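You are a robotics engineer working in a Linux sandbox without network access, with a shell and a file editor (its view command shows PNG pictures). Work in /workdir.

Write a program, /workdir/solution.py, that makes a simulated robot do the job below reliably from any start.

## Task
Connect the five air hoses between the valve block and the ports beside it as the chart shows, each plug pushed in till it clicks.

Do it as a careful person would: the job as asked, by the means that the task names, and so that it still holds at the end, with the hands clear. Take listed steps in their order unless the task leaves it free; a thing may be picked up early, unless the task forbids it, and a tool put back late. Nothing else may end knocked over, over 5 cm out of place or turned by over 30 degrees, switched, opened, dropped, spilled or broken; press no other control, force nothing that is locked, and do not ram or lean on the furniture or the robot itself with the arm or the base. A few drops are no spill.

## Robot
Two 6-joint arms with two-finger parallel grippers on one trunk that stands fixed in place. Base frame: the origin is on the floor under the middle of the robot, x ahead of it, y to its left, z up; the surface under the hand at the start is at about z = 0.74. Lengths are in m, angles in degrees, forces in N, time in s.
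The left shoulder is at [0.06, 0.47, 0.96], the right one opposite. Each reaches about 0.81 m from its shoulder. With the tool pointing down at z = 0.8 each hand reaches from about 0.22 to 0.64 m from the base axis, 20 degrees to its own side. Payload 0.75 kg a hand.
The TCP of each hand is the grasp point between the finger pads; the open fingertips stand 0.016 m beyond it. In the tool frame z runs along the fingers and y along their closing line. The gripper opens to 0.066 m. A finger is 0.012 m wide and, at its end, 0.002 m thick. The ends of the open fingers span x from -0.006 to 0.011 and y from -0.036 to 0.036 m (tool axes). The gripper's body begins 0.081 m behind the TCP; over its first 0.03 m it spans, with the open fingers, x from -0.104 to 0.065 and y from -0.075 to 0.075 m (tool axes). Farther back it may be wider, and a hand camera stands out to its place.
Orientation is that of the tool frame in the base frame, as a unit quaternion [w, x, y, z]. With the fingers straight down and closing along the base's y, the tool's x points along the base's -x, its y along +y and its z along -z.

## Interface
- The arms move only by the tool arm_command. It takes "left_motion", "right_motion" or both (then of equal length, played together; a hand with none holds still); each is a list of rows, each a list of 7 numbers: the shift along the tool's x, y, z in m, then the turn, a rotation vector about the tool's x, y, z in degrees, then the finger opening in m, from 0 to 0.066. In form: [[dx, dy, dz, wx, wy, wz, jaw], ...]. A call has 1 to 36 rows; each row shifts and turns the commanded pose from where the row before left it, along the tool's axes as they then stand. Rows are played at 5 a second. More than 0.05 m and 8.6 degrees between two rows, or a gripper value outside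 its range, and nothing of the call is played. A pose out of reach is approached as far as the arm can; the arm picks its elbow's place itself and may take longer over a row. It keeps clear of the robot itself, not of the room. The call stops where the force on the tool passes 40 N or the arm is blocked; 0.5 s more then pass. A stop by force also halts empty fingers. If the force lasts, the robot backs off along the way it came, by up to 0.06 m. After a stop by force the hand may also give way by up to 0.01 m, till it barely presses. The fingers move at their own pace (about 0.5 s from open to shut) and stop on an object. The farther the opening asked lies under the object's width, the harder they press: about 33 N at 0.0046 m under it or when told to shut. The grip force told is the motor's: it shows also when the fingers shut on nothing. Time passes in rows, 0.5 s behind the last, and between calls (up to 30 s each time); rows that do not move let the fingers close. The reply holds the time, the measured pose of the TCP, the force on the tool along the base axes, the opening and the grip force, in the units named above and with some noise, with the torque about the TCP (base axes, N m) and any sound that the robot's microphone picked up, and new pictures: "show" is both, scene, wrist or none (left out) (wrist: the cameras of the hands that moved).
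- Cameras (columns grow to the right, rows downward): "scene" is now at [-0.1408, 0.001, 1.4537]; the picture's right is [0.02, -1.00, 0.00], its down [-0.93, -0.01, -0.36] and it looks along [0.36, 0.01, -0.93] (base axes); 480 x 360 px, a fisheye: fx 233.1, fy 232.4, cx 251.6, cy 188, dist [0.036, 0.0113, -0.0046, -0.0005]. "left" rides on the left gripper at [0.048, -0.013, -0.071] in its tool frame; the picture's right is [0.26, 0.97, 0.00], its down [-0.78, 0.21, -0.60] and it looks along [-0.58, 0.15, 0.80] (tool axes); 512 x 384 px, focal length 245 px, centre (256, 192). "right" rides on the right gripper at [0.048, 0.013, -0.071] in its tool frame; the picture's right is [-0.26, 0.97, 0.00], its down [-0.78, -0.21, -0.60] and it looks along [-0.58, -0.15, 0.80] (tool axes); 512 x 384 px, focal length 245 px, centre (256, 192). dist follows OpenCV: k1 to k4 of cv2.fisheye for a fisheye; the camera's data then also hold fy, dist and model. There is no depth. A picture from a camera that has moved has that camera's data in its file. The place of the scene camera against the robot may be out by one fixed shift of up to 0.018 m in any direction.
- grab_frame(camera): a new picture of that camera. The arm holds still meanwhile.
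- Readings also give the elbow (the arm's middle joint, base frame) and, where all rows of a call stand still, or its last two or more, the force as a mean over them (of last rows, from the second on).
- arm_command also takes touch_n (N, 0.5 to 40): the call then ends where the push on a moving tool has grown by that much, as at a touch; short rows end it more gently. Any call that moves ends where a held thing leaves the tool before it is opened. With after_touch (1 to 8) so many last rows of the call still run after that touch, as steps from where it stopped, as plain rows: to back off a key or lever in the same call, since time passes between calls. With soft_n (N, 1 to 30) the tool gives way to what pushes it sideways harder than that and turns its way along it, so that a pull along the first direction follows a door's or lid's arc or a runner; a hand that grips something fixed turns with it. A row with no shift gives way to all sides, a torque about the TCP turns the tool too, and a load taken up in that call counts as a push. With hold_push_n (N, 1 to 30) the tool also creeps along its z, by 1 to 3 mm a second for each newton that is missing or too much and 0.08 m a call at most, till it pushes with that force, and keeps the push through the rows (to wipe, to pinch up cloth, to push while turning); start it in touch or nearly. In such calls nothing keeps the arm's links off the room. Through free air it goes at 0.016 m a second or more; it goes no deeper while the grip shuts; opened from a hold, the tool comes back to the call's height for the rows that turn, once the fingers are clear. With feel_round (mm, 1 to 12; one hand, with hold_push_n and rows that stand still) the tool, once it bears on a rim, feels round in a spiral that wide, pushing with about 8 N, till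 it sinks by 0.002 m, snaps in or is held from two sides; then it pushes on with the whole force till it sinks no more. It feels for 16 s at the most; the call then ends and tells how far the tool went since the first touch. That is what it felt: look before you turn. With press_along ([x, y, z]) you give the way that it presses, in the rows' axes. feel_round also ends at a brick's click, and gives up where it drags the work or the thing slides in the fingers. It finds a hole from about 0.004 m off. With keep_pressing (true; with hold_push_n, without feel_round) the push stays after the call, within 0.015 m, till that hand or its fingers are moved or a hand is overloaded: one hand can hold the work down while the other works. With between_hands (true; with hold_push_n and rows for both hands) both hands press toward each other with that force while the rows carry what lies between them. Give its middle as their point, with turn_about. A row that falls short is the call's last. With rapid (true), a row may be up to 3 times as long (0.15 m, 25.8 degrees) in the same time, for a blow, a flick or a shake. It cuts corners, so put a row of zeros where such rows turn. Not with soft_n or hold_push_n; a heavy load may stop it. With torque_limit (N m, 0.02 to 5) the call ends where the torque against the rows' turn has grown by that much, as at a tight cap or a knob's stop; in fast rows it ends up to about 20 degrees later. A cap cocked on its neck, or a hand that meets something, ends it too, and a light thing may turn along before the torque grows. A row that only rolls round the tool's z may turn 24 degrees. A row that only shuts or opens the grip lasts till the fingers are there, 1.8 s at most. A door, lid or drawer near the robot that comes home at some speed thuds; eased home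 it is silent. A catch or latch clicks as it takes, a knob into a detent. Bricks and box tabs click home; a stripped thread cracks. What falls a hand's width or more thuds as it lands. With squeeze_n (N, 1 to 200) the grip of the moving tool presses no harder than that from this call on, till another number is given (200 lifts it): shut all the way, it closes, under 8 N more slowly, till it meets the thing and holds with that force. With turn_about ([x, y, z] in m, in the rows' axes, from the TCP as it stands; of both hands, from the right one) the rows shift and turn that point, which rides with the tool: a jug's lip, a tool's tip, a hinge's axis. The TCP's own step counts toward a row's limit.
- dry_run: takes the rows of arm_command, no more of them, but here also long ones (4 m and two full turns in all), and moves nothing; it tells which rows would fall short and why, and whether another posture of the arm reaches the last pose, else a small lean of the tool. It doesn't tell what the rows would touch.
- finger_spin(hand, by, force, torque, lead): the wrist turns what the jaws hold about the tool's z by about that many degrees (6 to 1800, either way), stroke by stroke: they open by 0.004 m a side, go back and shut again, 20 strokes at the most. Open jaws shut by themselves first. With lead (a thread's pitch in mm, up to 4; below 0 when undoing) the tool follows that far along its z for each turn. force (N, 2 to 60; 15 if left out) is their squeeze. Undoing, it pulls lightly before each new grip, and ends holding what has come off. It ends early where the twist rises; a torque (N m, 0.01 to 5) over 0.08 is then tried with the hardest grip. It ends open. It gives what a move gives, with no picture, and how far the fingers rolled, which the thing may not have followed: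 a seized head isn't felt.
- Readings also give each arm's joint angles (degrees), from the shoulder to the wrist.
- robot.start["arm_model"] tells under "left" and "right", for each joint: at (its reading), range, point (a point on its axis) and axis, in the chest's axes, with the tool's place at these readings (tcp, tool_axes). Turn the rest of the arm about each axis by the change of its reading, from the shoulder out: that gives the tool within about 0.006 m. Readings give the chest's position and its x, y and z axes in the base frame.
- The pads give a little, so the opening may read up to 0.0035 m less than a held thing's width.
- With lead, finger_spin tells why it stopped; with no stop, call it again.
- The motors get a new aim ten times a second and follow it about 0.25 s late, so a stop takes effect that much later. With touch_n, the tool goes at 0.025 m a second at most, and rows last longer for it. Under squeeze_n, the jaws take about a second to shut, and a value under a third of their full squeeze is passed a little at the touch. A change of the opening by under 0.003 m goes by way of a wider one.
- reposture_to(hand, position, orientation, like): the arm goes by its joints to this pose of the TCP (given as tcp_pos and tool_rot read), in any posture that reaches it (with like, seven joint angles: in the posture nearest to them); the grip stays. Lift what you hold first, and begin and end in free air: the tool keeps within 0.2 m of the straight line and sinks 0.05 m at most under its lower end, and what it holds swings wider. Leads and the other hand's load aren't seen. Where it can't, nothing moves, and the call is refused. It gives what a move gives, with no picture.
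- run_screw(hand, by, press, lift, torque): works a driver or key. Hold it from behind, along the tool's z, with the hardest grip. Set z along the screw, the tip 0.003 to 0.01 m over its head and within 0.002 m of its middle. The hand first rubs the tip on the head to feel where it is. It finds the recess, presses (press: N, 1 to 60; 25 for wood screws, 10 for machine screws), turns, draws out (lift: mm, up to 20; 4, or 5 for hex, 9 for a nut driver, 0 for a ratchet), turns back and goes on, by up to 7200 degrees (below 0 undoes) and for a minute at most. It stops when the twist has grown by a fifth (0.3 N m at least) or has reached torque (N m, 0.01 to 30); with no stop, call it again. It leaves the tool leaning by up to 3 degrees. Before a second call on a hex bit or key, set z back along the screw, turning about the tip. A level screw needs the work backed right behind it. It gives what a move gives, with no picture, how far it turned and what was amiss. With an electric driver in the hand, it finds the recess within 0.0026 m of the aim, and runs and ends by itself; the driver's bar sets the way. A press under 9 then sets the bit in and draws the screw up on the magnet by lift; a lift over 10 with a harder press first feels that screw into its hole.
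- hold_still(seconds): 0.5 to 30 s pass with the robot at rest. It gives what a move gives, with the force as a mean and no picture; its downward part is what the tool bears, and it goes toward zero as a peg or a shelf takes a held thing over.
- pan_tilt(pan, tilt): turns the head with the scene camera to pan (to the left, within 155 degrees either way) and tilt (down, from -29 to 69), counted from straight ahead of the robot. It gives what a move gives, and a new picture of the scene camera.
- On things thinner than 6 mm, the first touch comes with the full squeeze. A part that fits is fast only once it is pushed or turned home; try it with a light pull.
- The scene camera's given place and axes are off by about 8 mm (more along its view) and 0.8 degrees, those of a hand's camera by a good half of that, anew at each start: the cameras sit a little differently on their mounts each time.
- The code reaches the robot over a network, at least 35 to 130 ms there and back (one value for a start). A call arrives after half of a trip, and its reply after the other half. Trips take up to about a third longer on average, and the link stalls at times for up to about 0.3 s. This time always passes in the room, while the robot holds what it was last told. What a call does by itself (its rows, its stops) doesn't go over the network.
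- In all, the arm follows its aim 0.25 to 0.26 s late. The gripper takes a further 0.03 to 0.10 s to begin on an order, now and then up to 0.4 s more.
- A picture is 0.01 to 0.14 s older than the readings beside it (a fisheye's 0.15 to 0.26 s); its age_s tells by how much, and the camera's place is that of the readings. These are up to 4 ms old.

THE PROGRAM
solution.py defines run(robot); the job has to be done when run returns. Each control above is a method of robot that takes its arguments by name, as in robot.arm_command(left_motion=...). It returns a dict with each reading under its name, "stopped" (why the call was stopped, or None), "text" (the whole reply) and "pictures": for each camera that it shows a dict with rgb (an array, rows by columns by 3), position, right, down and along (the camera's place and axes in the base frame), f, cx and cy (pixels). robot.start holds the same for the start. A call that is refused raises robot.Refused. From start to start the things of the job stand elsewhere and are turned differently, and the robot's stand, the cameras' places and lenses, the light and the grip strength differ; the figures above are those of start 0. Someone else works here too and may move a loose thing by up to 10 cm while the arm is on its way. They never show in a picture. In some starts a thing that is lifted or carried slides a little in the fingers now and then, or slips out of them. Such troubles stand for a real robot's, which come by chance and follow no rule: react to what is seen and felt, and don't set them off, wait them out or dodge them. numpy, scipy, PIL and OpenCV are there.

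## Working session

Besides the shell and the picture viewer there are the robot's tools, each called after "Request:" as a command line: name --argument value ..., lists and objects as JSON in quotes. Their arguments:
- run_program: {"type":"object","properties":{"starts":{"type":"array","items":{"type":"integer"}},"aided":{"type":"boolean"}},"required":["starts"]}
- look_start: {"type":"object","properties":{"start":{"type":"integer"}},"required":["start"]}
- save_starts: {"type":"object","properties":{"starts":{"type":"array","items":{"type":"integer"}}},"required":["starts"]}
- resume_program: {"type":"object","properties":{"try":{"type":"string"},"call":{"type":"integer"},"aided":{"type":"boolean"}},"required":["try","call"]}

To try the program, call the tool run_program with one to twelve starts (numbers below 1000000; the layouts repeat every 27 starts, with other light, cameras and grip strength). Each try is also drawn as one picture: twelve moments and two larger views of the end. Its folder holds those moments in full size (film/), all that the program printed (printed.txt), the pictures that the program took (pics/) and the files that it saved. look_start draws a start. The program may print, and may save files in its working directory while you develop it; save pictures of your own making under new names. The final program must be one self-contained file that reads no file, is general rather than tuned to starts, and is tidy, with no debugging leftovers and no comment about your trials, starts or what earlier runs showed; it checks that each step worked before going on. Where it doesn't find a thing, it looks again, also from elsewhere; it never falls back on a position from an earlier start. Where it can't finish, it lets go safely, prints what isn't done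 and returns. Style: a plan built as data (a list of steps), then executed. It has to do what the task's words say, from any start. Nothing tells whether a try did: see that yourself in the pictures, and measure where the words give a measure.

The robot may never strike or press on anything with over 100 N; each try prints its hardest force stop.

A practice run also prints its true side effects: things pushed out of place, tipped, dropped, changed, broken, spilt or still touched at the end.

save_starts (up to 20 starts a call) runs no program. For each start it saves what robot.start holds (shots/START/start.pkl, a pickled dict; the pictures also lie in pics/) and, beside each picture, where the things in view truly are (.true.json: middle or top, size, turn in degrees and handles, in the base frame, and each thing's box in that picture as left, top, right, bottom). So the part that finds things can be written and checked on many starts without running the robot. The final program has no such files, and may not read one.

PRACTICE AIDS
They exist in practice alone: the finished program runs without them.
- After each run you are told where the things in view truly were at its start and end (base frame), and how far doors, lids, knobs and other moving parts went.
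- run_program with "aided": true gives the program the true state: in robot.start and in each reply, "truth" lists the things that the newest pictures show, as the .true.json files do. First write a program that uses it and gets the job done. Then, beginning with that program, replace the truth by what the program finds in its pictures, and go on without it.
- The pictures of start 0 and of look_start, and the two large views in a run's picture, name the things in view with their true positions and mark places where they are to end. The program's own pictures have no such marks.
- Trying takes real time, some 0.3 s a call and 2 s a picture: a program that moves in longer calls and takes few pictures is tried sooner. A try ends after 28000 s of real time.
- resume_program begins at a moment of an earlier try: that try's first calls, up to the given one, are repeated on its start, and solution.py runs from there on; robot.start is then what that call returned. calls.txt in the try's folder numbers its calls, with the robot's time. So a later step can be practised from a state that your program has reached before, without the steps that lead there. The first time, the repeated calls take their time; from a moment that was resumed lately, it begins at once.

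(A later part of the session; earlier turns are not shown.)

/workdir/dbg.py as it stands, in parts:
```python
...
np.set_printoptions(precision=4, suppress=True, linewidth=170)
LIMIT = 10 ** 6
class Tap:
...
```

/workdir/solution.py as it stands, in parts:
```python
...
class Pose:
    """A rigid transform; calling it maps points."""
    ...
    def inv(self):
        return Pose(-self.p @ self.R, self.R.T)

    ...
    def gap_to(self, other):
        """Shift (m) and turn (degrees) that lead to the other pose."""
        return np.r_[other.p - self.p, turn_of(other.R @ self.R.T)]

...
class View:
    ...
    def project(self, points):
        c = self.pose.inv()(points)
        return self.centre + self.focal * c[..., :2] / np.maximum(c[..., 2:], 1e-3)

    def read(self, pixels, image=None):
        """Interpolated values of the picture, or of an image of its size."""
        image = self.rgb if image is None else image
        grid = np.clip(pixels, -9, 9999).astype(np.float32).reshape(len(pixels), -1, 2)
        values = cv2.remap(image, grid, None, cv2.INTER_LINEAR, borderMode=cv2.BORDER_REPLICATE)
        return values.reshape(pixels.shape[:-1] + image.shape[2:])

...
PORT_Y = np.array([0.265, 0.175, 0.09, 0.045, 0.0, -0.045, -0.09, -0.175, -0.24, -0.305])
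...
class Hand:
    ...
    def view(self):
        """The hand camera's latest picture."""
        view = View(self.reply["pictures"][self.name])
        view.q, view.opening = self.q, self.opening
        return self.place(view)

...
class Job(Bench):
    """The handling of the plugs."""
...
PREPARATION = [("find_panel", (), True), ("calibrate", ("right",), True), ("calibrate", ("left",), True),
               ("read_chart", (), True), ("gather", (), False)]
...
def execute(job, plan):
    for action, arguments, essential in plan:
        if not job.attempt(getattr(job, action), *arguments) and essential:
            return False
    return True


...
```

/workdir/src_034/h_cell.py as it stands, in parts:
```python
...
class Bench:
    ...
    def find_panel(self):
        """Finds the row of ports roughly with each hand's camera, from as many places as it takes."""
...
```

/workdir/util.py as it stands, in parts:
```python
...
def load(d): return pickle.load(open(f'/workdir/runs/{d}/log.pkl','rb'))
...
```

View /workdir/v/a.png

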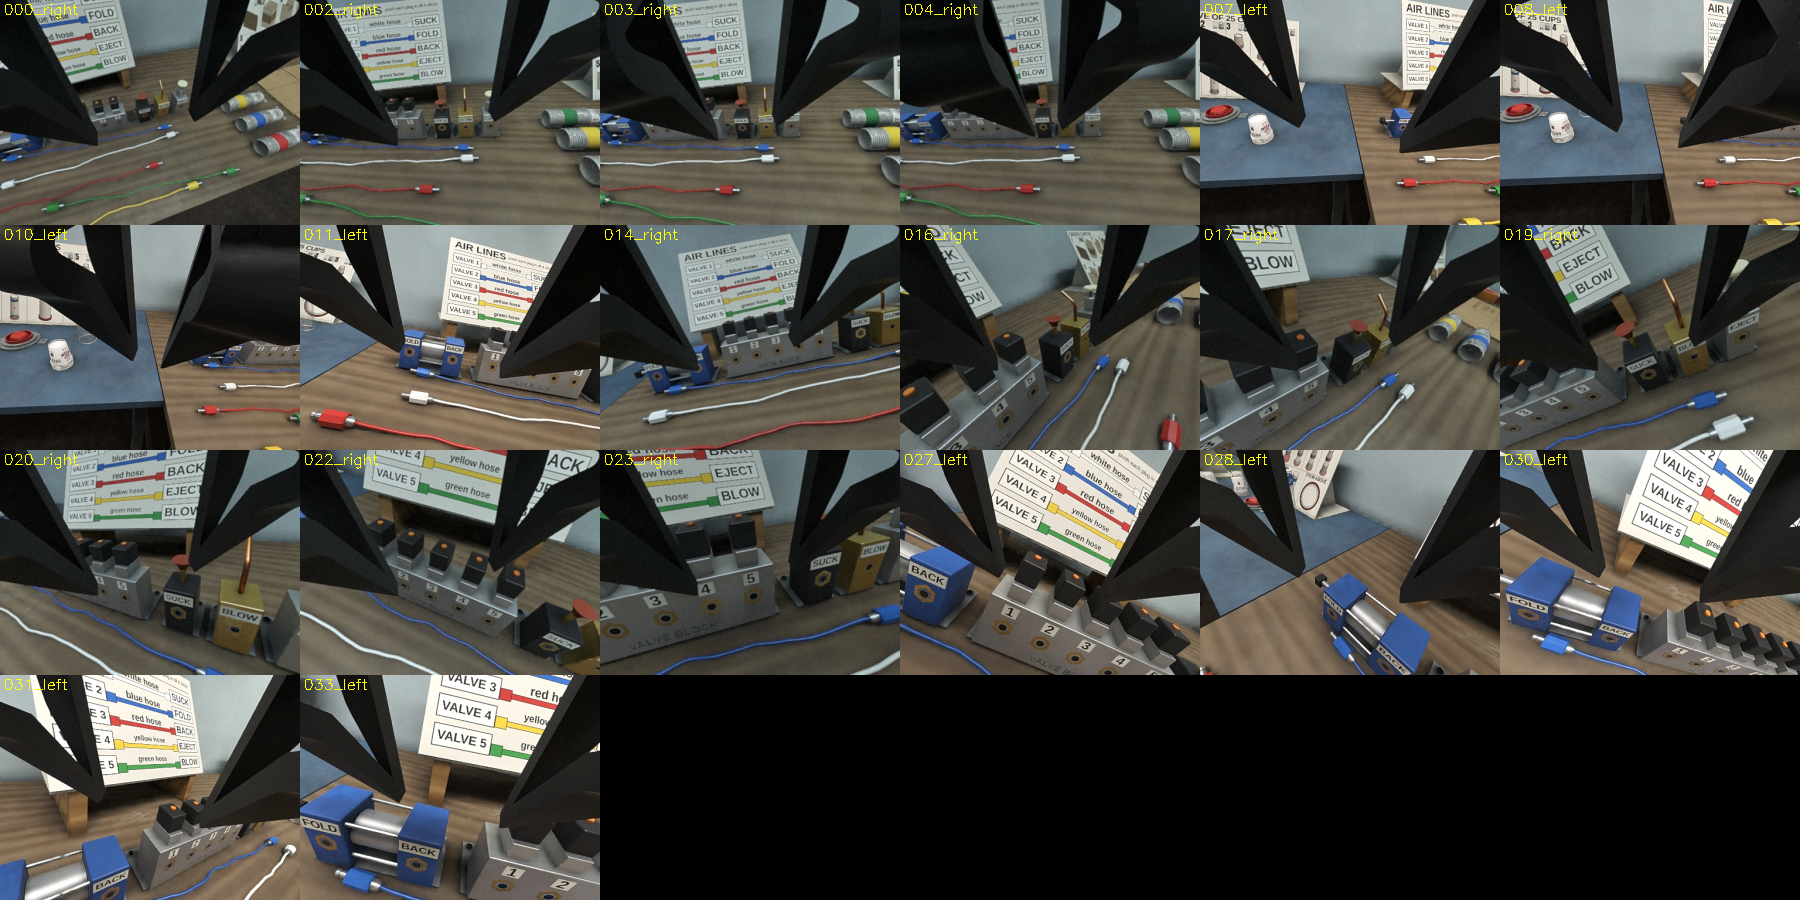

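```bash
cd /workdir && sh mk.sh && sed -i 's/^LIMIT = 10 \*\* 6/LIMIT = 33/' solution.py && grep -n "^LIMIT" solution.py; sed -n 1,60p src/d_panel.py; grep -H "calibrate.*left" runs/0[123]*/out.txt | awk '{print $1,$6,$9,$10}' | sed 's/runs\/..._start//; s/\/out.txt://' | awk '{print $1%27, substr($3,1,4), substr($4,1,5)}' | sort -n | uniq | tr '\n' ';'
```

```text
1863:LIMIT = 33


# ---------------------------------------------------------------- the row of ports
# Its frame sits in the mouth of the middle valve: x into the block, y to the left, z up.

PORT_NAMES = ["FOLD", "BACK", "1", "2", "3", "4", "5", "SUCK", "BLOW", "EJECT"]
PORT_Y = np.array([0.265, 0.175, 0.09, 0.045, 0.0, -0.045, -0.09, -0.175, -0.24, -0.305])
HOLE_RADIUS, NUT_RADIUS = 0.0041, 0.0116
LABEL_LOW, LABEL_HIGH, DIGIT_HALF, WORD_HALF = 0.0163, 0.0309, 0.0082, 0.0184
FACE_LOW, FACE_HIGH, VALVE_HALF, POST_HALF = -0.0383, 0.0352, 0.1146, 0.0197
PORT_HEIGHT = 0.045
BRASS = np.array([0.7, 0.2, -0.9])


def port_place(name):
    return Y * PORT_Y[PORT_NAMES.index(name)]


def face_polygon(y, radius, corners):
    angle = np.arange(corners) * 2 * np.pi / corners
    return np.c_[0 * angle, y - radius * np.sin(angle), radius * np.cos(angle)]


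def face_rectangle(y, half, low, high):
    return np.array([[0, y + half, high], [0, y - half, high], [0, y - half, low], [0, y + half, low]])


def panel_outline(taken=()):
    """Edges of the faces, labels and free ports."""
    def outline(view, pose):
        edges = ring_edges(face_rectangle(0, VALVE_HALF, FACE_LOW, FACE_HIGH), ANY)
        for name, y in zip(PORT_NAMES, PORT_Y):
            half = DIGIT_HALF if name.isdigit() else WORD_HALF
            edges += ring_edges(face_rectangle(y, half, LABEL_LOW, LABEL_HIGH), BRIGHT)
            if not name.isdigit():
                edges += ring_edges(face_rectangle(y, POST_HALF, FACE_LOW, 0.012), ANY)[1:]
            if name not in taken:
                edges += ring_edges(face_polygon(y, HOLE_RADIUS, 16), DARK)
                if name != "BLOW":
                    edges += ring_edges(face_polygon(y, NUT_RADIUS, 6), BRASS)
        return visible_samples(view, pose, edges)
    return outline


def find_holes(view, panel, low, high):
    """Pixels of dark holes ringed with brass, within a (y, z) window of the faces."""
    step = 0.001
    z, y = np.mgrid[low[1]:high[1]:step, low[0]:high[0]:step]
    pixels = view.project(panel(np.dstack([0 * y, y, z])))
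    face = np.log(cv2.GaussianBlur(view.read(pixels), (0, 0), 1.3) + 8)
    seen = view.shows(pixels)
    shifts = np.rint(face_polygon(0, 0.0086, 12)[:, :0:-1] / step).astype(int)
    ring = np.array([np.roll(face, -shift, (0, 1)) for shift in shifts])
    counts = np.array([np.roll(seen, -shift, (0, 1)) for shift in shifts])
    darker = np.tanh((ring[..., 0] - face[..., 0]) / 0.5)
    warmer = np.tanh((ring - face) @ BRASS / 0.2)
    brassy = np.tanh((ring @ BRASS - np.median(face[seen] @ BRASS) + 0.1) / 0.2) if seen.any() else 0
    score = ((darker + warmer + brassy) / 3 * counts).sum(0) / np.maximum(counts.sum(0), 7) * seen
    peaks = np.argwhere((score == ndi.maximum_filter(score, 15)) & (score > 0.6))
    peaks = sorted(peaks, key=lambda at: -score[tuple(at)])[:14]
0 0.50 -0.01;1 0.08 0.782;2 0.56 -0.11;2 0.56 -0.12;3 0.50 -0.01;4 0.50 -0.02;5 0.50 -0.07;6 0.51 -0.01;7 0.50 -0.11;7 0.50 -0.12;7 0.51 -0.11;8 0.50 -0.02;9 0.51 -0.01;10 0.51 -0.02;11 0.50 -0.07;12 0.50 -0.11;13 0.50 -0.01;14 0.02 0.781;15 0.50 -0.02;16 0.03 0.781;16 0.03 0.782;17 0.08 0.781;17 0.08 0.782;18 0.50 -0.01;19 0.50 -0.01;20 0.50 -0.12;21 0.50 -0.02;22 0.50 -0.01;23 0.07 0.781;23 0.07 0.782;24 0.55 -0.12;25 0.03 0.782;26 0.02 0.781;
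```

Request:
run_program --starts '[218,245,272,240]' --aided true

```text
start 218: the program ran to its end; ended at 81 s after 24 calls; force stops 0; side effects: none; picture: runs/036_start218/film.png
truly, at the start (base frame, m): blue air hose middle [0.536, -0.12, 0.743]; blue hose plug middle [0.552, 0.112, 0.748], turned 176.0 degrees; blue hose plug middle [0.519, -0.353, 0.748], turned 176.0 degrees; white air hose middle [0.48, -0.129, 0.743]; white hose plug middle [0.476, 0.104, 0.748], turned -179.0 degrees; white hose plug middle [0.485, -0.362, 0.748], turned -179.0 degrees; red air hose middle [0.413, -0.046, 0.743]; red hose plug middle [0.417, 0.187, 0.748], turned 179.0 degrees; red hose plug middle [0.409, -0.279, 0.748], turned 179.0 degrees; green air hose middle [0.358, -0.244, 0.743]; green hose plug middle [0.387, -0.013, 0.748], turned 173.0 degrees; green hose plug middle [0.329, -0.475, 0.748], turned 173.0 degrees; yellow air hose middle [0.332, -0.125, 0.743]; yellow hose plug middle [0.336, 0.108, 0.748], turned 179.0 degrees; yellow hose plug middle [0.328, -0.358, 0.748], turned 179.0 degrees
truly, at the end (base frame, m): blue air hose middle [0.536, -0.12, 0.743]; blue hose plug middle [0.552, 0.112, 0.748], turned 176.0 degrees; blue hose plug middle [0.519, -0.353, 0.748], turned 176.0 degrees; white air hose middle [0.48, -0.129, 0.743]; white hose plug middle [0.476, 0.104, 0.748], turned -179.0 degrees; white hose plug middle [0.485, -0.362, 0.748], turned -179.0 degrees; red air hose middle [0.413, -0.046, 0.743]; red hose plug middle [0.417, 0.187, 0.748], turned 179.0 degrees; red hose plug middle [0.409, -0.279, 0.748], turned 179.0 degrees; green air hose middle [0.358, -0.244, 0.743]; green hose plug middle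 [0.387, -0.013, 0.748], turned 173.0 degrees; green hose plug middle [0.329, -0.475, 0.748], turned 173.0 degrees; yellow air hose middle [0.332, -0.125, 0.743]; yellow hose plug middle [0.336, 0.108, 0.748], turned 179.0 degrees; yellow hose plug middle [0.328, -0.358, 0.748], turned 179.0 degrees; red-banded pack middle [0.357, -0.674, 0.765], turned 0.0 degrees

start 245: the program crashed; ended at 121 s after 34 calls; force stops 0; side effects: none; picture: runs/036_start245/film.png
truly, at the start (base frame, m): blue air hose middle [0.536, -0.12, 0.743]; blue hose plug middle [0.552, 0.112, 0.748], turned 176.0 degrees; blue hose plug middle [0.519, -0.353, 0.748], turned 176.0 degrees; white air hose middle [0.48, -0.129, 0.743]; white hose plug middle [0.476, 0.104, 0.748], turned -179.0 degrees; white hose plug middle [0.485, -0.362, 0.748], turned -179.0 degrees; red air hose middle [0.413, -0.046, 0.743]; red hose plug middle [0.417, 0.187, 0.748], turned 179.0 degrees; red hose plug middle [0.409, -0.279, 0.748], turned 179.0 degrees; green air hose middle [0.358, -0.244, 0.743]; green hose plug middle [0.387, -0.013, 0.748], turned 173.0 degrees; green hose plug middle [0.329, -0.475, 0.748], turned 173.0 degrees; yellow air hose middle [0.332, -0.125, 0.743]; yellow hose plug middle [0.336, 0.108, 0.748], turned 179.0 degrees; yellow hose plug middle [0.328, -0.358, 0.748], turned 179.0 degrees
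truly, at the end (base frame, m): blue air hose middle [0.536, -0.12, 0.743]; blue hose plug middle [0.552, 0.112, 0.748], turned 176.0 degrees; blue hose plug middle [0.519, -0.353, 0.748], turned 176.0 degrees; white air hose middle [0.48, -0.129, 0.743]; white hose plug middle [0.476, 0.104, 0.748], turned -179.0 degrees; white hose plug middle [0.485, -0.362, 0.748], turned -179.0 degrees; red air hose middle [0.413, -0.046, 0.743]; red hose plug middle [0.417, 0.187, 0.748], turned 179.0 degrees; red hose plug middle [0.409, -0.279, 0.748], turned 179.0 degrees; green air hose middle [0.358, -0.244, 0.743]; green hose plug middle [0.387, -0.013, 0.748], turned 173.0 degrees; green hose plug middle [0.329, -0.475, 0.748], turned 173.0 degrees; yellow air hose middle [0.332, -0.125, 0.743]; yellow hose plug middle [0.336, 0.108, 0.748], turned 179.0 degrees; yellow hose plug middle [0.328, -0.358, 0.748], turned 179.0 degrees; stiff clear sleeve middle [0.69, 0.495, 0.819], turned -90.0 degrees
  File "solution.py", line 1974, in run
    main(TAP); print('real', round(time.time() - t0), 'cpu', round(time.process_time()))
    ~~~~^^^^^
  File "solution.py", line 1850, in run
    if execute(job, PREPARATION):
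       ~~~~~~~^^^^^^^^^^^^^^^^^^
  File "solution.py", line 1843, in execute
    if not job.attempt(getattr(job, action), *arguments) and essential:
           ~~~~~~~~~~~^^^^^^^^^^^^^^^^^^^^^^^^^^^^^^^^^^
  File "solution.py", line 1761, in attempt
    action(*arguments)
    ~~~~~~^^^^^^^^^^^^
  File "solution.py", line 1778, in gather
    near = [(colour, plug) for colour, plugs in self.survey(list(TINTS)).items() for plug in plugs
                                                ~~~~~~~~~~~^^^^^^^^^^^^^
  File "solution.py", line 1224, in survey
    for colour, quality, plug in self.search_from(station, colours):
                                 ~~~~~~~~~~~~~~~~^^^^^^^^^^^^^^^^^^
  File "solution.py", line 1904, in g
    try: r = f(s, *a, **k)
             ~^^^^^^^^^^^^
  File "solution.py", line 1210, in search_from
    view = self.look_down(station)
  File "solution.py", line 1174, in look_down
    view = self.look_from(station, 0)
  File "solution.py", line 1904, in g
    try: r = f(s, *a, **k)
             ~^^^^^^^^^^^^
  File "solution.py", line 1141, in look_from
    return self.travel(hand, max(poses, key=lambda pose: min(hand.ease(pose), 0)), jaw=WIDE, look=True)
           ~~~~~~~~~~~^^^^^^^^^^^^^^^^^^^^^^^^^^^^^^^^^^^^^^^^^^^^^^^^^^^^^^^^^^^^^^^^^^^^^^^^^^^^^^^^^
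  File "solution.py", line 1069, in travel
    return self.fly(hand, pose, up, **options)
           ~~~~~~~~^^^^^^^^^^^^^^^^^^^^^^^^^^^
  File "solution.py", line 1078, in fly
    return hand.go(pose, via, **options)
           ~~~~~~~^^^^^^^^^^^^^^^^^^^^^^
  File "solution.py", line 1904, in g
    try: r = f(s, *a, **k)
             ~^^^^^^^^^^^^
  File "solution.py", line 873, in go
    stopped = self.play(aims, rest + look, "wrist" if look else "none", **({"touch_n": touch} if touch else {}))
  File "solution.py", line 838, in play
    self.note(self.robot.arm_command(**motion, **options, show=show if first + 36 >= len(rows) else "none"))
              ~~~~~~~~~~~~~~~~~~~~~~^^^^^^^^^^^^^^^^^^^^^^^^^^^^^^^^^^^^^^^^^^^^^^^^^^^^^^^^^^^^^^^^^^^^^^^
  File "solution.py", line 1869, in f
    if len(s.log) > LIMIT: raise RuntimeError('call limit of the harness')
                           ^^^^^^^^^^^^^^^^^^^^^^^^^^^^^^^^^^^^^^^^^^^^^^^
RuntimeError: call limit of the harness

start 272: the program crashed; ended at 125 s after 34 calls; force stops 0; side effects: none; picture: runs/036_start272/film.png
truly, at the start (base frame, m): blue air hose middle [0.536, -0.12, 0.743]; blue hose plug middle [0.552, 0.112, 0.748], turned 176.0 degrees; blue hose plug middle [0.519, -0.353, 0.748], turned 176.0 degrees; white air hose middle [0.48, -0.129, 0.743]; white hose plug middle [0.476, 0.104, 0.748], turned -179.0 degrees; white hose plug middle [0.485, -0.362, 0.748], turned -179.0 degrees; red air hose middle [0.413, -0.046, 0.743]; red hose plug middle [0.417, 0.187, 0.748], turned 179.0 degrees; red hose plug middle [0.409, -0.279, 0.748], turned 179.0 degrees; green air hose middle [0.358, -0.244, 0.743]; green hose plug middle [0.387, -0.013, 0.748], turned 173.0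 degrees; green hose plug middle [0.329, -0.475, 0.748], turned 173.0 degrees; yellow air hose middle [0.332, -0.125, 0.743]; yellow hose plug middle [0.336, 0.108, 0.748], turned 179.0 degrees; yellow hose plug middle [0.328, -0.358, 0.748], turned 179.0 degrees
truly, at the end (base frame, m): blue air hose middle [0.536, -0.12, 0.743]; blue hose plug middle [0.552, 0.112, 0.748], turned 176.0 degrees; blue hose plug middle [0.519, -0.353, 0.748], turned 176.0 degrees; white air hose middle [0.48, -0.129, 0.743]; white hose plug middle [0.476, 0.104, 0.748], turned -179.0 degrees; white hose plug middle [0.485, -0.362, 0.748], turned -179.0 degrees; red air hose middle [0.413, -0.046, 0.743]; red hose plug middle [0.417, 0.187, 0.748], turned 179.0 degrees; red hose plug middle [0.409, -0.279, 0.748], turned 179.0 degrees; green air hose middle [0.358, -0.244, 0.743]; green hose plug middle [0.387, -0.013, 0.748], turned 173.0 degrees; green hose plug middle [0.329, -0.475, 0.748], turned 173.0 degrees; yellow air hose middle [0.332, -0.125, 0.743]; yellow hose plug middle [0.336, 0.108, 0.748], turned 179.0 degrees; yellow hose plug middle [0.328, -0.358, 0.748], turned 179.0 degrees; five-cup stack middle [0.57, 0.53, 0.773], turned -115.0 degrees
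Traceback (most recent call last):
  File "solution.py", line 1974, in run
    main(TAP); print('real', round(time.time() - t0), 'cpu', round(time.process_time()))
    ~~~~^^^^^
  File "solution.py", line 1850, in run
    if execute(job, PREPARATION):
       ~~~~~~~^^^^^^^^^^^^^^^^^^
  File "solution.py", line 1843, in execute
    if not job.attempt(getattr(job, action), *arguments) and essential:
           ~~~~~~~~~~~^^^^^^^^^^^^^^^^^^^^^^^^^^^^^^^^^^
  File "solution.py", line 1761, in attempt
    action(*arguments)
    ~~~~~~^^^^^^^^^^^^
  File "solution.py", line 1783, in gather
    self.attempt(self.draw_back, colour, plug)
    ~~~~~~~~~~~~^^^^^^^^^^^^^^^^^^^^^^^^^^^^^^
  File "solution.py", line 1761, in attempt
    action(*arguments)
    ~~~~~~^^^^^^^^^^^^
  File "solution.py", line 1771, in draw_back
    self.pick(colour, plug)
    ~~~~~~~~~^^^^^^^^^^^^^^
  File "solution.py", line 1904, in g
    try: r = f(s, *a, **k)
             ~^^^^^^^^^^^^
  File "solution.py", line 1446, in pick
    view, plug, fit, grasp = self.hover(colour, plug, PLUG_RADIUS, goal)
                             ~~~~~~~~~~^^^^^^^^^^^^^^^^^^^^^^^^^^^^^^^^^
  File "solution.py", line 1371, in hover
    view = self.travel(grasp.hand, grasp.above, grasp.up, jaw=HOVER_JAW, look=True)
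  File "solution.py", line 1069, in travel
    return self.fly(hand, pose, up, **options)
           ~~~~~~~~^^^^^^^^^^^^^^^^^^^^^^^^^^^
  File "solution.py", line 1078, in fly
    return hand.go(pose, via, **options)
           ~~~~~~~^^^^^^^^^^^^^^^^^^^^^^
  File "solution.py", line 1904, in g
    try: r = f(s, *a, **k)
             ~^^^^^^^^^^^^
  File "solution.py", line 873, in go
    stopped = self.play(aims, rest + look, "wrist" if look else "none", **({"touch_n": touch} if touch else {}))
  File "solution.py", line 838, in play
    self.note(self.robot.arm_command(**motion, **options, show=show if first + 36 >= len(rows) else "none"))
              ~~~~~~~~~~~~~~~~~~~~~~^^^^^^^^^^^^^^^^^^^^^^^^^^^^^^^^^^^^^^^^^^^^^^^^^^^^^^^^^^^^^^^^^^^^^^^
  File "solution.py", line 1869, in f
    if len(s.log) > LIMIT: raise RuntimeError('call limit of the harness')
                           ^^^^^^^^^^^^^^^^^^^^^^^^^^^^^^^^^^^^^^^^^^^^^^^
RuntimeError: call limit of the harness

start 240: the program crashed; ended at 126 s after 34 calls; force stops 0; side effects: none; picture: runs/036_start240/film.png
truly, at the start (base frame, m): blue air hose middle [0.471, -0.063, 0.743]; blue hose plug middle [0.469, 0.17, 0.748], turned -179.0 degrees; blue hose plug middle [0.475, -0.295, 0.748], turned -173.0 degrees; white air hose middle [0.497, -0.207, 0.744]; white hose plug middle [0.453, 0.019, 0.748], turned -177.0 degrees; white hose plug middle [0.532, -0.436, 0.748], turned -175.0 degrees; red air hose middle [0.414, -0.029, 0.743]; red hose plug middle [0.394, 0.204, 0.748], turned -175.0 degrees; red hose plug middle [0.434, -0.261, 0.748], turned -175.0 degrees; green air hose middle [0.383, -0.176, 0.744]; green hose plug middle [0.39, 0.056, 0.748], turned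 -174.0 degrees; green hose plug middle [0.364, -0.408, 0.748], turned 176.0 degrees; yellow air hose middle [0.381, -0.148, 0.743]; yellow hose plug middle [0.341, 0.075, 0.748], turned 173.0 degrees; yellow hose plug middle [0.423, -0.372, 0.748], turned 179.0 degrees
truly, at the end (base frame, m): blue air hose middle [0.471, -0.063, 0.743]; blue hose plug middle [0.469, 0.17, 0.748], turned -179.0 degrees; blue hose plug middle [0.475, -0.295, 0.748], turned -173.0 degrees; white air hose middle [0.497, -0.207, 0.744]; white hose plug middle [0.453, 0.019, 0.748], turned -177.0 degrees; red air hose middle [0.414, -0.029, 0.743]; red hose plug middle [0.394, 0.204, 0.748], turned -175.0 degrees; red hose plug middle [0.434, -0.261, 0.748], turned -175.0 degrees; green air hose middle [0.383, -0.176, 0.744]; green hose plug middle [0.39, 0.056, 0.748], turned -174.0 degrees; green hose plug middle [0.364, -0.408, 0.748], turned 176.0 degrees; yellow air hose middle [0.381, -0.148, 0.743]; yellow hose plug middle [0.341, 0.075, 0.748], turned 173.0 degrees; yellow hose plug middle [0.423, -0.372, 0.748], turned 179.0 degrees; five-cup stack middle [0.57, 0.53, 0.773], turned -115.0 degrees; red-banded pack middle [0.357, -0.674, 0.765], turned 0.0 degrees
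  File "solution.py", line 1974, in run
    main(TAP); print('real', round(time.time() - t0), 'cpu', round(time.process_time()))
    ~~~~^^^^^
  File "solution.py", line 1850, in run
    if execute(job, PREPARATION):
       ~~~~~~~^^^^^^^^^^^^^^^^^^
  File "solution.py", line 1843, in execute
    if not job.attempt(getattr(job, action), *arguments) and essential:
           ~~~~~~~~~~~^^^^^^^^^^^^^^^^^^^^^^^^^^^^^^^^^^
  File "solution.py", line 1761, in attempt
    action(*arguments)
    ~~~~~~^^^^^^^^^^^^
  File "solution.py", line 1778, in gather
    near = [(colour, plug) for colour, plugs in self.survey(list(TINTS)).items() for plug in plugs
                                                ~~~~~~~~~~~^^^^^^^^^^^^^
  File "solution.py", line 1224, in survey
    for colour, quality, plug in self.search_from(station, colours):
                                 ~~~~~~~~~~~~~~~~^^^^^^^^^^^^^^^^^^
  File "solution.py", line 1904, in g
    try: r = f(s, *a, **k)
             ~^^^^^^^^^^^^
  File "solution.py", line 1210, in search_from
    view = self.look_down(station)
  File "solution.py", line 1174, in look_down
    view = self.look_from(station, 0)
  File "solution.py", line 1904, in g
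    try: r = f(s, *a, **k)
             ~^^^^^^^^^^^^
  File "solution.py", line 1141, in look_from
    return self.travel(hand, max(poses, key=lambda pose: min(hand.ease(pose), 0)), jaw=WIDE, look=True)
           ~~~~~~~~~~~^^^^^^^^^^^^^^^^^^^^^^^^^^^^^^^^^^^^^^^^^^^^^^^^^^^^^^^^^^^^^^^^^^^^^^^^^^^^^^^^^
  File "solution.py", line 1069, in travel
    return self.fly(hand, pose, up, **options)
           ~~~~~~~~^^^^^^^^^^^^^^^^^^^^^^^^^^^
  File "solution.py", line 1078, in fly
    return hand.go(pose, via, **options)
           ~~~~~~~^^^^^^^^^^^^^^^^^^^^^^
  File "solution.py", line 1904, in g
    try: r = f(s, *a, **k)
             ~^^^^^^^^^^^^
  File "solution.py", line 873, in go
    stopped = self.play(aims, rest + look, "wrist" if look else "none", **({"touch_n": touch} if touch else {}))
  File "solution.py", line 838, in play
    self.note(self.robot.arm_command(**motion, **options, show=show if first + 36 >= len(rows) else "none"))
              ~~~~~~~~~~~~~~~~~~~~~~^^^^^^^^^^^^^^^^^^^^^^^^^^^^^^^^^^^^^^^^^^^^^^^^^^^^^^^^^^^^^^^^^^^^^^^
  File "solution.py", line 1869, in f
    if len(s.log) > LIMIT: raise RuntimeError('call limit of the harness')
                           ^^^^^^^^^^^^^^^^^^^^^^^^^^^^^^^^^^^^^^^^^^^^^^^
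RuntimeError: call limit of the harness
```

```bash
cd /workdir && cp final_034.py solution.py && grep -h "calibrate\|trouble" runs/036_*/out.txt | cut -c1-220; cat > t_rcal.py <<'E'
# replays the preparation of a logged run; the pictures come from the log
import glob,time,pickle,sys,os
exec(''.join(open(f).read() for f in sorted(glob.glob(os.environ.get('SRC','src')+'/*.py'))))
np.set_printoptions(precision=1,suppress=True,linewidth=200)
class End(Exception): pass
class Replay:
    Refused=type('Refused',(Exception,),{})
    def __init__(s,d): s.L=pickle.load(open(f'runs/{d}/log.pkl','rb')); s.start=s.L[0][2]; s.i=0
    def __getattr__(s,n):
        def f(**k):
            s.i+=1
            if s.i>=len(s.L): raise End
            return s.L[s.i][2]
        return f
sp,fh,fo=search_panel,find_holes,fit_outline; S={}; ims=[]
def find_holes(*a):
    S['h']=fh(*a); return S['h']
def fit_outline(*a,**k):
    r=fo(*a,**k); S['f']=r; return r
def search_panel(view,exp,*a):
    S['f']=None; r=sp(view,exp,*a)
    im=np.ascontiguousarray(R.L[R.i][2]['pictures'][list(R.L[R.i][2]['pictures'])[0]]['rgb'][...,::-1]).copy()
    for h in S['h']: cv2.circle(im,tuple(int(v) for v in h),7,(0,255,255),1)
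    for pose,c in ((exp,(0,0,255)),(S['f'] and S['f'][0],(0,255,0))):
        if pose:
            for h in view.project(pose(np.outer(PORT_Y,Y))): cv2.drawMarker(im,tuple(int(np.clip(v,-999,999)) for v in h),c,0,9,1)
    ims.append(im[::-1,::-1])
    t=Pose(view.tool.p)
    print(R.i,'holes',len(S['h']),'ok' if r else 'NO',S['f'] and (round(S['f'][1],2),Pose().gap_to(t.inv()*S['f'][0]*exp.inv()*t)*[1e3,1e3,1e3,1,1,1]),'panel',exp.p*1e3)
    return r
R=Replay(sys.argv[1]); job=Job(R)
try: execute(job,PREPARATION[:3])
except End: print('end of log')
for h in job.hands: print(h.name,h.faults[:7],h.mount.p*1e3,h.focal)
ims+=[0*ims[0]]*(-len(ims)%4)
cv2.imwrite('v/a.png',cv2.resize(np.vstack([np.hstack(ims[i:i+4]) for i in range(0,len(ims),4)]),None,fx=.9,fy=.9,interpolation=cv2.INTER_AREA))
E
python t_rcal.py 036_start218
```

```text
  17  calibrate -> right n6 panel [ 0.5781 -0.1369  0.7854] -2.6 f243.0 mount[ 51.4  11.4 -68.4] faults[-1.6  0.3  0.  -0.9 -1.5  3.  -0.2] max[1.7 1.1 0.9 0.4 0.3 0.4]
  trouble: the left camera saw the ports too seldom
  18  calibrate -> right n7 panel [ 0.5562 -0.1185  0.7823] 0.2 f243.2 mount[ 45.9  10.5 -66.8] faults[ 0.2  0.   0.5  0.9 -0.6 -4.7 -2.3] max[1.1 0.7 0.5 0.3 0.3 0.2]
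  24  calibrate -> left n4 panel [ 0.5567 -0.1195  0.7825] 0.1 f245.7 mount[ 52.4 -11.7 -81. ] faults[-0.8 -0.3  0.6  3.3  0.3 -1.1 -0.3] max[0.1 0.6 0.9 0.2 0.2 0.2]
  18  calibrate -> right n7 panel [ 0.5612 -0.1184  0.7815] 0.4 f244.3 mount[ 50.6  14.1 -69.3] faults[ 0.7  0.5  0.2 -1.  -1.9  2.6  0.5] max[0.9 0.6 0.7 0.3 0.2 0.2]
  25  calibrate -> left n4 panel [ 0.562  -0.1197  0.7817] 0.3 f244.9 mount[ 46.8  -4.9 -73.7] faults[-0.1 -0.1  0.4  1.6 -1.3 -1.1 -0.7] max[0.4 1.1 0.9 0.2 0.2 0.3]
  17  calibrate -> right n6 panel [ 0.5752 -0.1342  0.7842] -2.0 f243.4 mount[ 43.6  11.4 -75.4] faults[-1.3  0.3  0.2 -0.9 -1.7  2.8 -1. ] max[1.1 0.6 0.8 0.5 0.2 0.4]
  23  calibrate -> left n4 panel [ 0.5622 -0.1199  0.7824] 0.3 f246.1 mount[ 49.2 -17.1 -67.3] faults[-0.2 -0.1  0.2  1.6 -1.  -1.1 -0.7] max[0.3 0.7 0.6 0.2 0.2 0.1]
9 holes 10 ok (0.48, array([  74.2, -112.3,    5.6,   -0.4,    4.4,   -2.3])) panel [520.   0. 785.]
11 holes 14 ok (0.74, array([  46.4, -128.4,    2.5,   -2.3,   -1.1,   -0.4])) panel [520.   0. 785.]
12 holes 9 ok (0.79, array([-2.4, 10.2,  2.3,  1.6,  1.7,  2.1])) panel [ 574.4 -143.   788.1]
13 holes 4 ok (0.65, array([ 0.7,  2. , -0.4,  0.4,  0.5,  0.7])) panel [ 578.4 -138.   786.4]
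14 holes 10 ok (0.79, array([ 4.3,  4.1, -0.9,  0.7,  0.5,  1. ])) panel [ 578.8 -137.4  786. ]
15 holes 12 ok (0.8, array([-0.6,  1. , -0.9,  0.3,  0.2,  0.4])) panel [ 578.9 -136.2  784.9]
16 holes 9 ok (0.76, array([-1.9,  1.9, -0.3, -0.4, -0.3, -0.2])) panel [ 578.7 -136.2  784.4]
17 holes 12 ok (0.76, array([-0.2, -0.4, -0.1,  0. , -0.2, -0. ])) panel [ 578.1 -136.7  784.2]
19 holes 4 NO None panel [ 578.1 -136.9  785.4]
20 holes 10 NO None panel [ 578.1 -136.9  785.4]
21 holes 9 NO (0.15, array([16.3, -0.2,  5.3,  1.7, -0.1,  1.3])) panel [ 578.1 -136.9  785.4]
22 holes 5 NO (0.14, array([30.2, 24.6,  2.7, 13.7, -5.8,  9.6])) panel [ 578.1 -136.9  785.4]
23 holes 3 NO None panel [ 578.1 -136.9  785.4]
  trouble: the left camera saw the ports too seldom
left [ 2.8  2.1 -0.5 -6.4  1.7  6.8  0.6] [ 46.4 -13.2 -68.1] [245.2 245.2]
right [-1.6  0.3  0.  -0.9 -1.5  3.  -0.2] [ 51.4  11.4 -68.4] [243. 243.]
```

View /workdir/v/a.png

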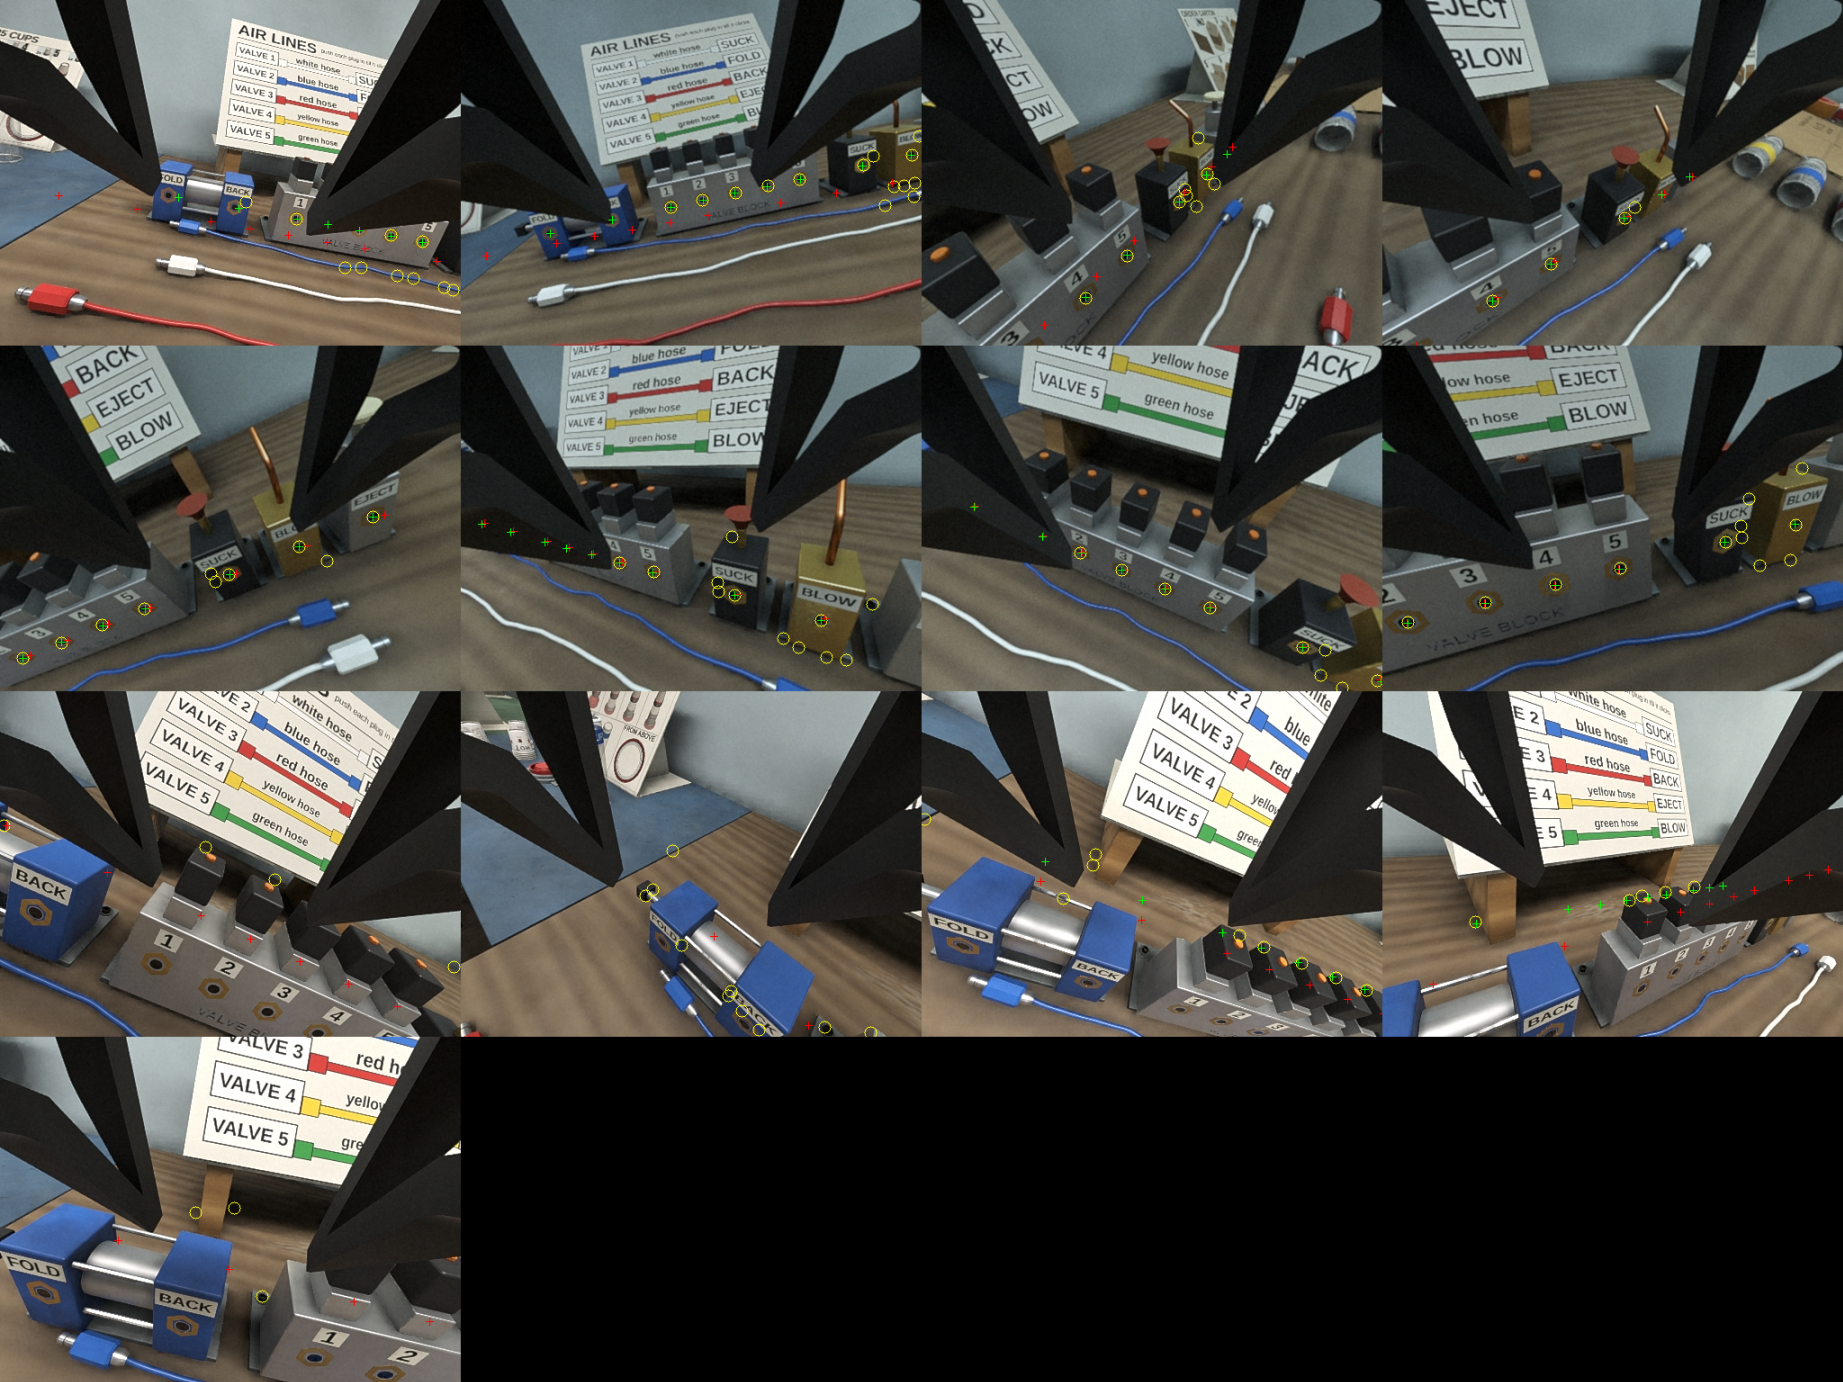

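```bash
cd /workdir && cat > t_first.py <<'E'
# collects the arguments of search_panel in the first sightings of logged runs
import glob,time,pickle,sys,os
exec(''.join(open(f).read() for f in sorted(glob.glob('src_034/*.py'))))
class End(Exception): pass
class Replay:
    Refused=type('Refused',(Exception,),{})
    def __init__(s,d): s.L=pickle.load(open(f'{d}/log.pkl','rb'))[:40]; s.start=s.L[0][2]; s.i=0
    def __getattr__(s,n):
        def f(**k):
            s.i+=1
            if s.i>=len(s.L) or s.L[s.i][0]!=n: raise End
            return s.L[s.i][2]
        return f
sp,fo=search_panel,fit_outline; S={}
def fit_outline(*a,**k):
    r=fo(*a,**k); S['f']=r; return r
def search_panel(*a):
    S['f']=None; r=sp(*a); out.append('%d:%s'%(R.i,S['f'] and round(S['f'][1],2))); return r
os.makedirs('prep',exist_ok=True)
D=sorted(d[:-8] for d in glob.glob('runs/0[23]*/log.pkl') if d[5:8]>='024')
for d in D[int(sys.argv[1])::2]:
    R=Replay(d); pickle.dump(R.L,open('prep/'+d[5:]+'.pkl','wb')); job=Job(R); out=[]
    try: job.find_panel()
    except End: out.append('end')
    print(d[5:],*out,end=' | ',flush=True)
E
(OMP_NUM_THREADS=1 python t_first.py 0 > /tmp/f0 2>&1 &  OMP_NUM_THREADS=1 python t_first.py 1 > /tmp/f1 2>&1; wait); cat /tmp/f0 /tmp/f1; grep -n "def fit_outline" -A32 src/b_view.py
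```

```text
024_start17 9:0.76 11:0.81 | 025_start11 9:0.81 11:0.77 | 025_start18 9:0.75 11:0.76 | 025_start21 9:0.8 11:0.72 | 025_start26 9:0.79 11:0.81 | 027_start115 9:0.76 11:0.79 | 027_start120 9:0.89 11:0.8 | 027_start122 9:0.82 11:0.8 | 027_start124 9:0.77 11:0.77 | 029_start144 9:0.79 11:0.79 | 032_start144 9:0.79 11:0.79 | 032_start146 9:0.79 11:0.78 | 032_start151 9:0.73 11:0.78 | 032_start171 9:0.79 11:0.8 | 033_start136 9:0.77 11:0.85 | 033_start139 9:0.8 11:0.75 | 033_start141 9:0.76 11:0.77 | 033_start169 9:0.86 11:0.75 | 033_start174 9:0.86 11:0.8 | 033_start198 9:0.79 11:0.82 | 036_start240 9:0.87 11:0.76 | 036_start272 9:0.5 11:0.76 | 024_start24 9:0.88 11:0.72 | 025_start12 9:0.89 11:0.8 | 025_start19 9:0.81 11:0.79 | 025_start23 9:0.81 11:0.8 | 025_start3 9:0.83 11:0.79 | 027_start119 9:0.81 11:0.78 | 027_start121 9:0.8 11:0.78 | 027_start123 9:0.8 11:0.78 | 027_start125 9:0.74 11:0.82 | 032_start130 9:0.8 11:0.81 | 032_start145 9:0.79 11:0.76 | 032_start148 9:0.81 11:0.72 | 032_start152 9:0.8 11:0.82 | 033_start135 9:0.8 11:0.78 | 033_start137 9:None 9:0.8 11:0.79 | 033_start140 9:0.8 11:0.78 | 033_start143 9:0.81 11:0.79 | 033_start173 9:0.8 11:0.77 | 033_start175 9:0.75 11:0.8 | 036_start218 9:0.48 11:0.74 | 036_start245 9:0.17 9:0.87 11:0.81 | 86:def fit_outline(view, outline, expected, spread, start=None, pivot=None, reaches=(5, 3, 2)):
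87-    """Moves a model till its outline lies on edges of the picture.
88-
89-    The pose may leave the expected one by about `spread`: three shifts and three turns in the
90-    axes of `pivot`; a seventh number frees the view's focal length as well.
91-    Returns the pose and the share of the outline that is met."""
92-    pivot = pivot or expected
93-    pose, spread, focal = start or expected, np.array(spread, float), view.focal
94-    local = pivot.inv() * pose * expected.inv() * pivot
95-    state = np.r_[local.p, turn_of(local.R), 0][:len(spread)]
96-    for reach in reaches:
97-        points, normals, tints = outline(view, pose)
98-        if len(points) < 8:
99-            return pose, 0.0
100-        pixels = view.project(pose(points))
101-        offsets, strength = edge_peaks(view, pixels, normals, tints, reach)
102-
103-        def across(state):
104-            view.focal = focal * (1 + state[6:].sum())
105-            return ((view.project(displaced(expected, state, pivot)(points)) - pixels) * normals).sum(1)
106-
107-        slopes = np.array([across(state + step * 0.01) * 100 for step in np.diag(spread)]).T
108-        for width in np.geomspace(0.6 * reach, 0.7, 6):
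109-            miss = offsets - across(state)[:, None]
110-            weight = strength * np.exp(-0.5 * (miss / width) ** 2)
111-            miss = (weight * miss).sum(1) / (weight.sum(1) + 1e-9)
112-            met = weight.max(1)
113-            weighted = slopes.T * met / 1.5
114-            state += spread * np.linalg.solve(weighted @ slopes + np.eye(len(state)), weighted @ miss - state / spread)
115-        across(state)
116-        pose = displaced(expected, state, pivot)
117-    return pose, float(met.mean())
118-
```

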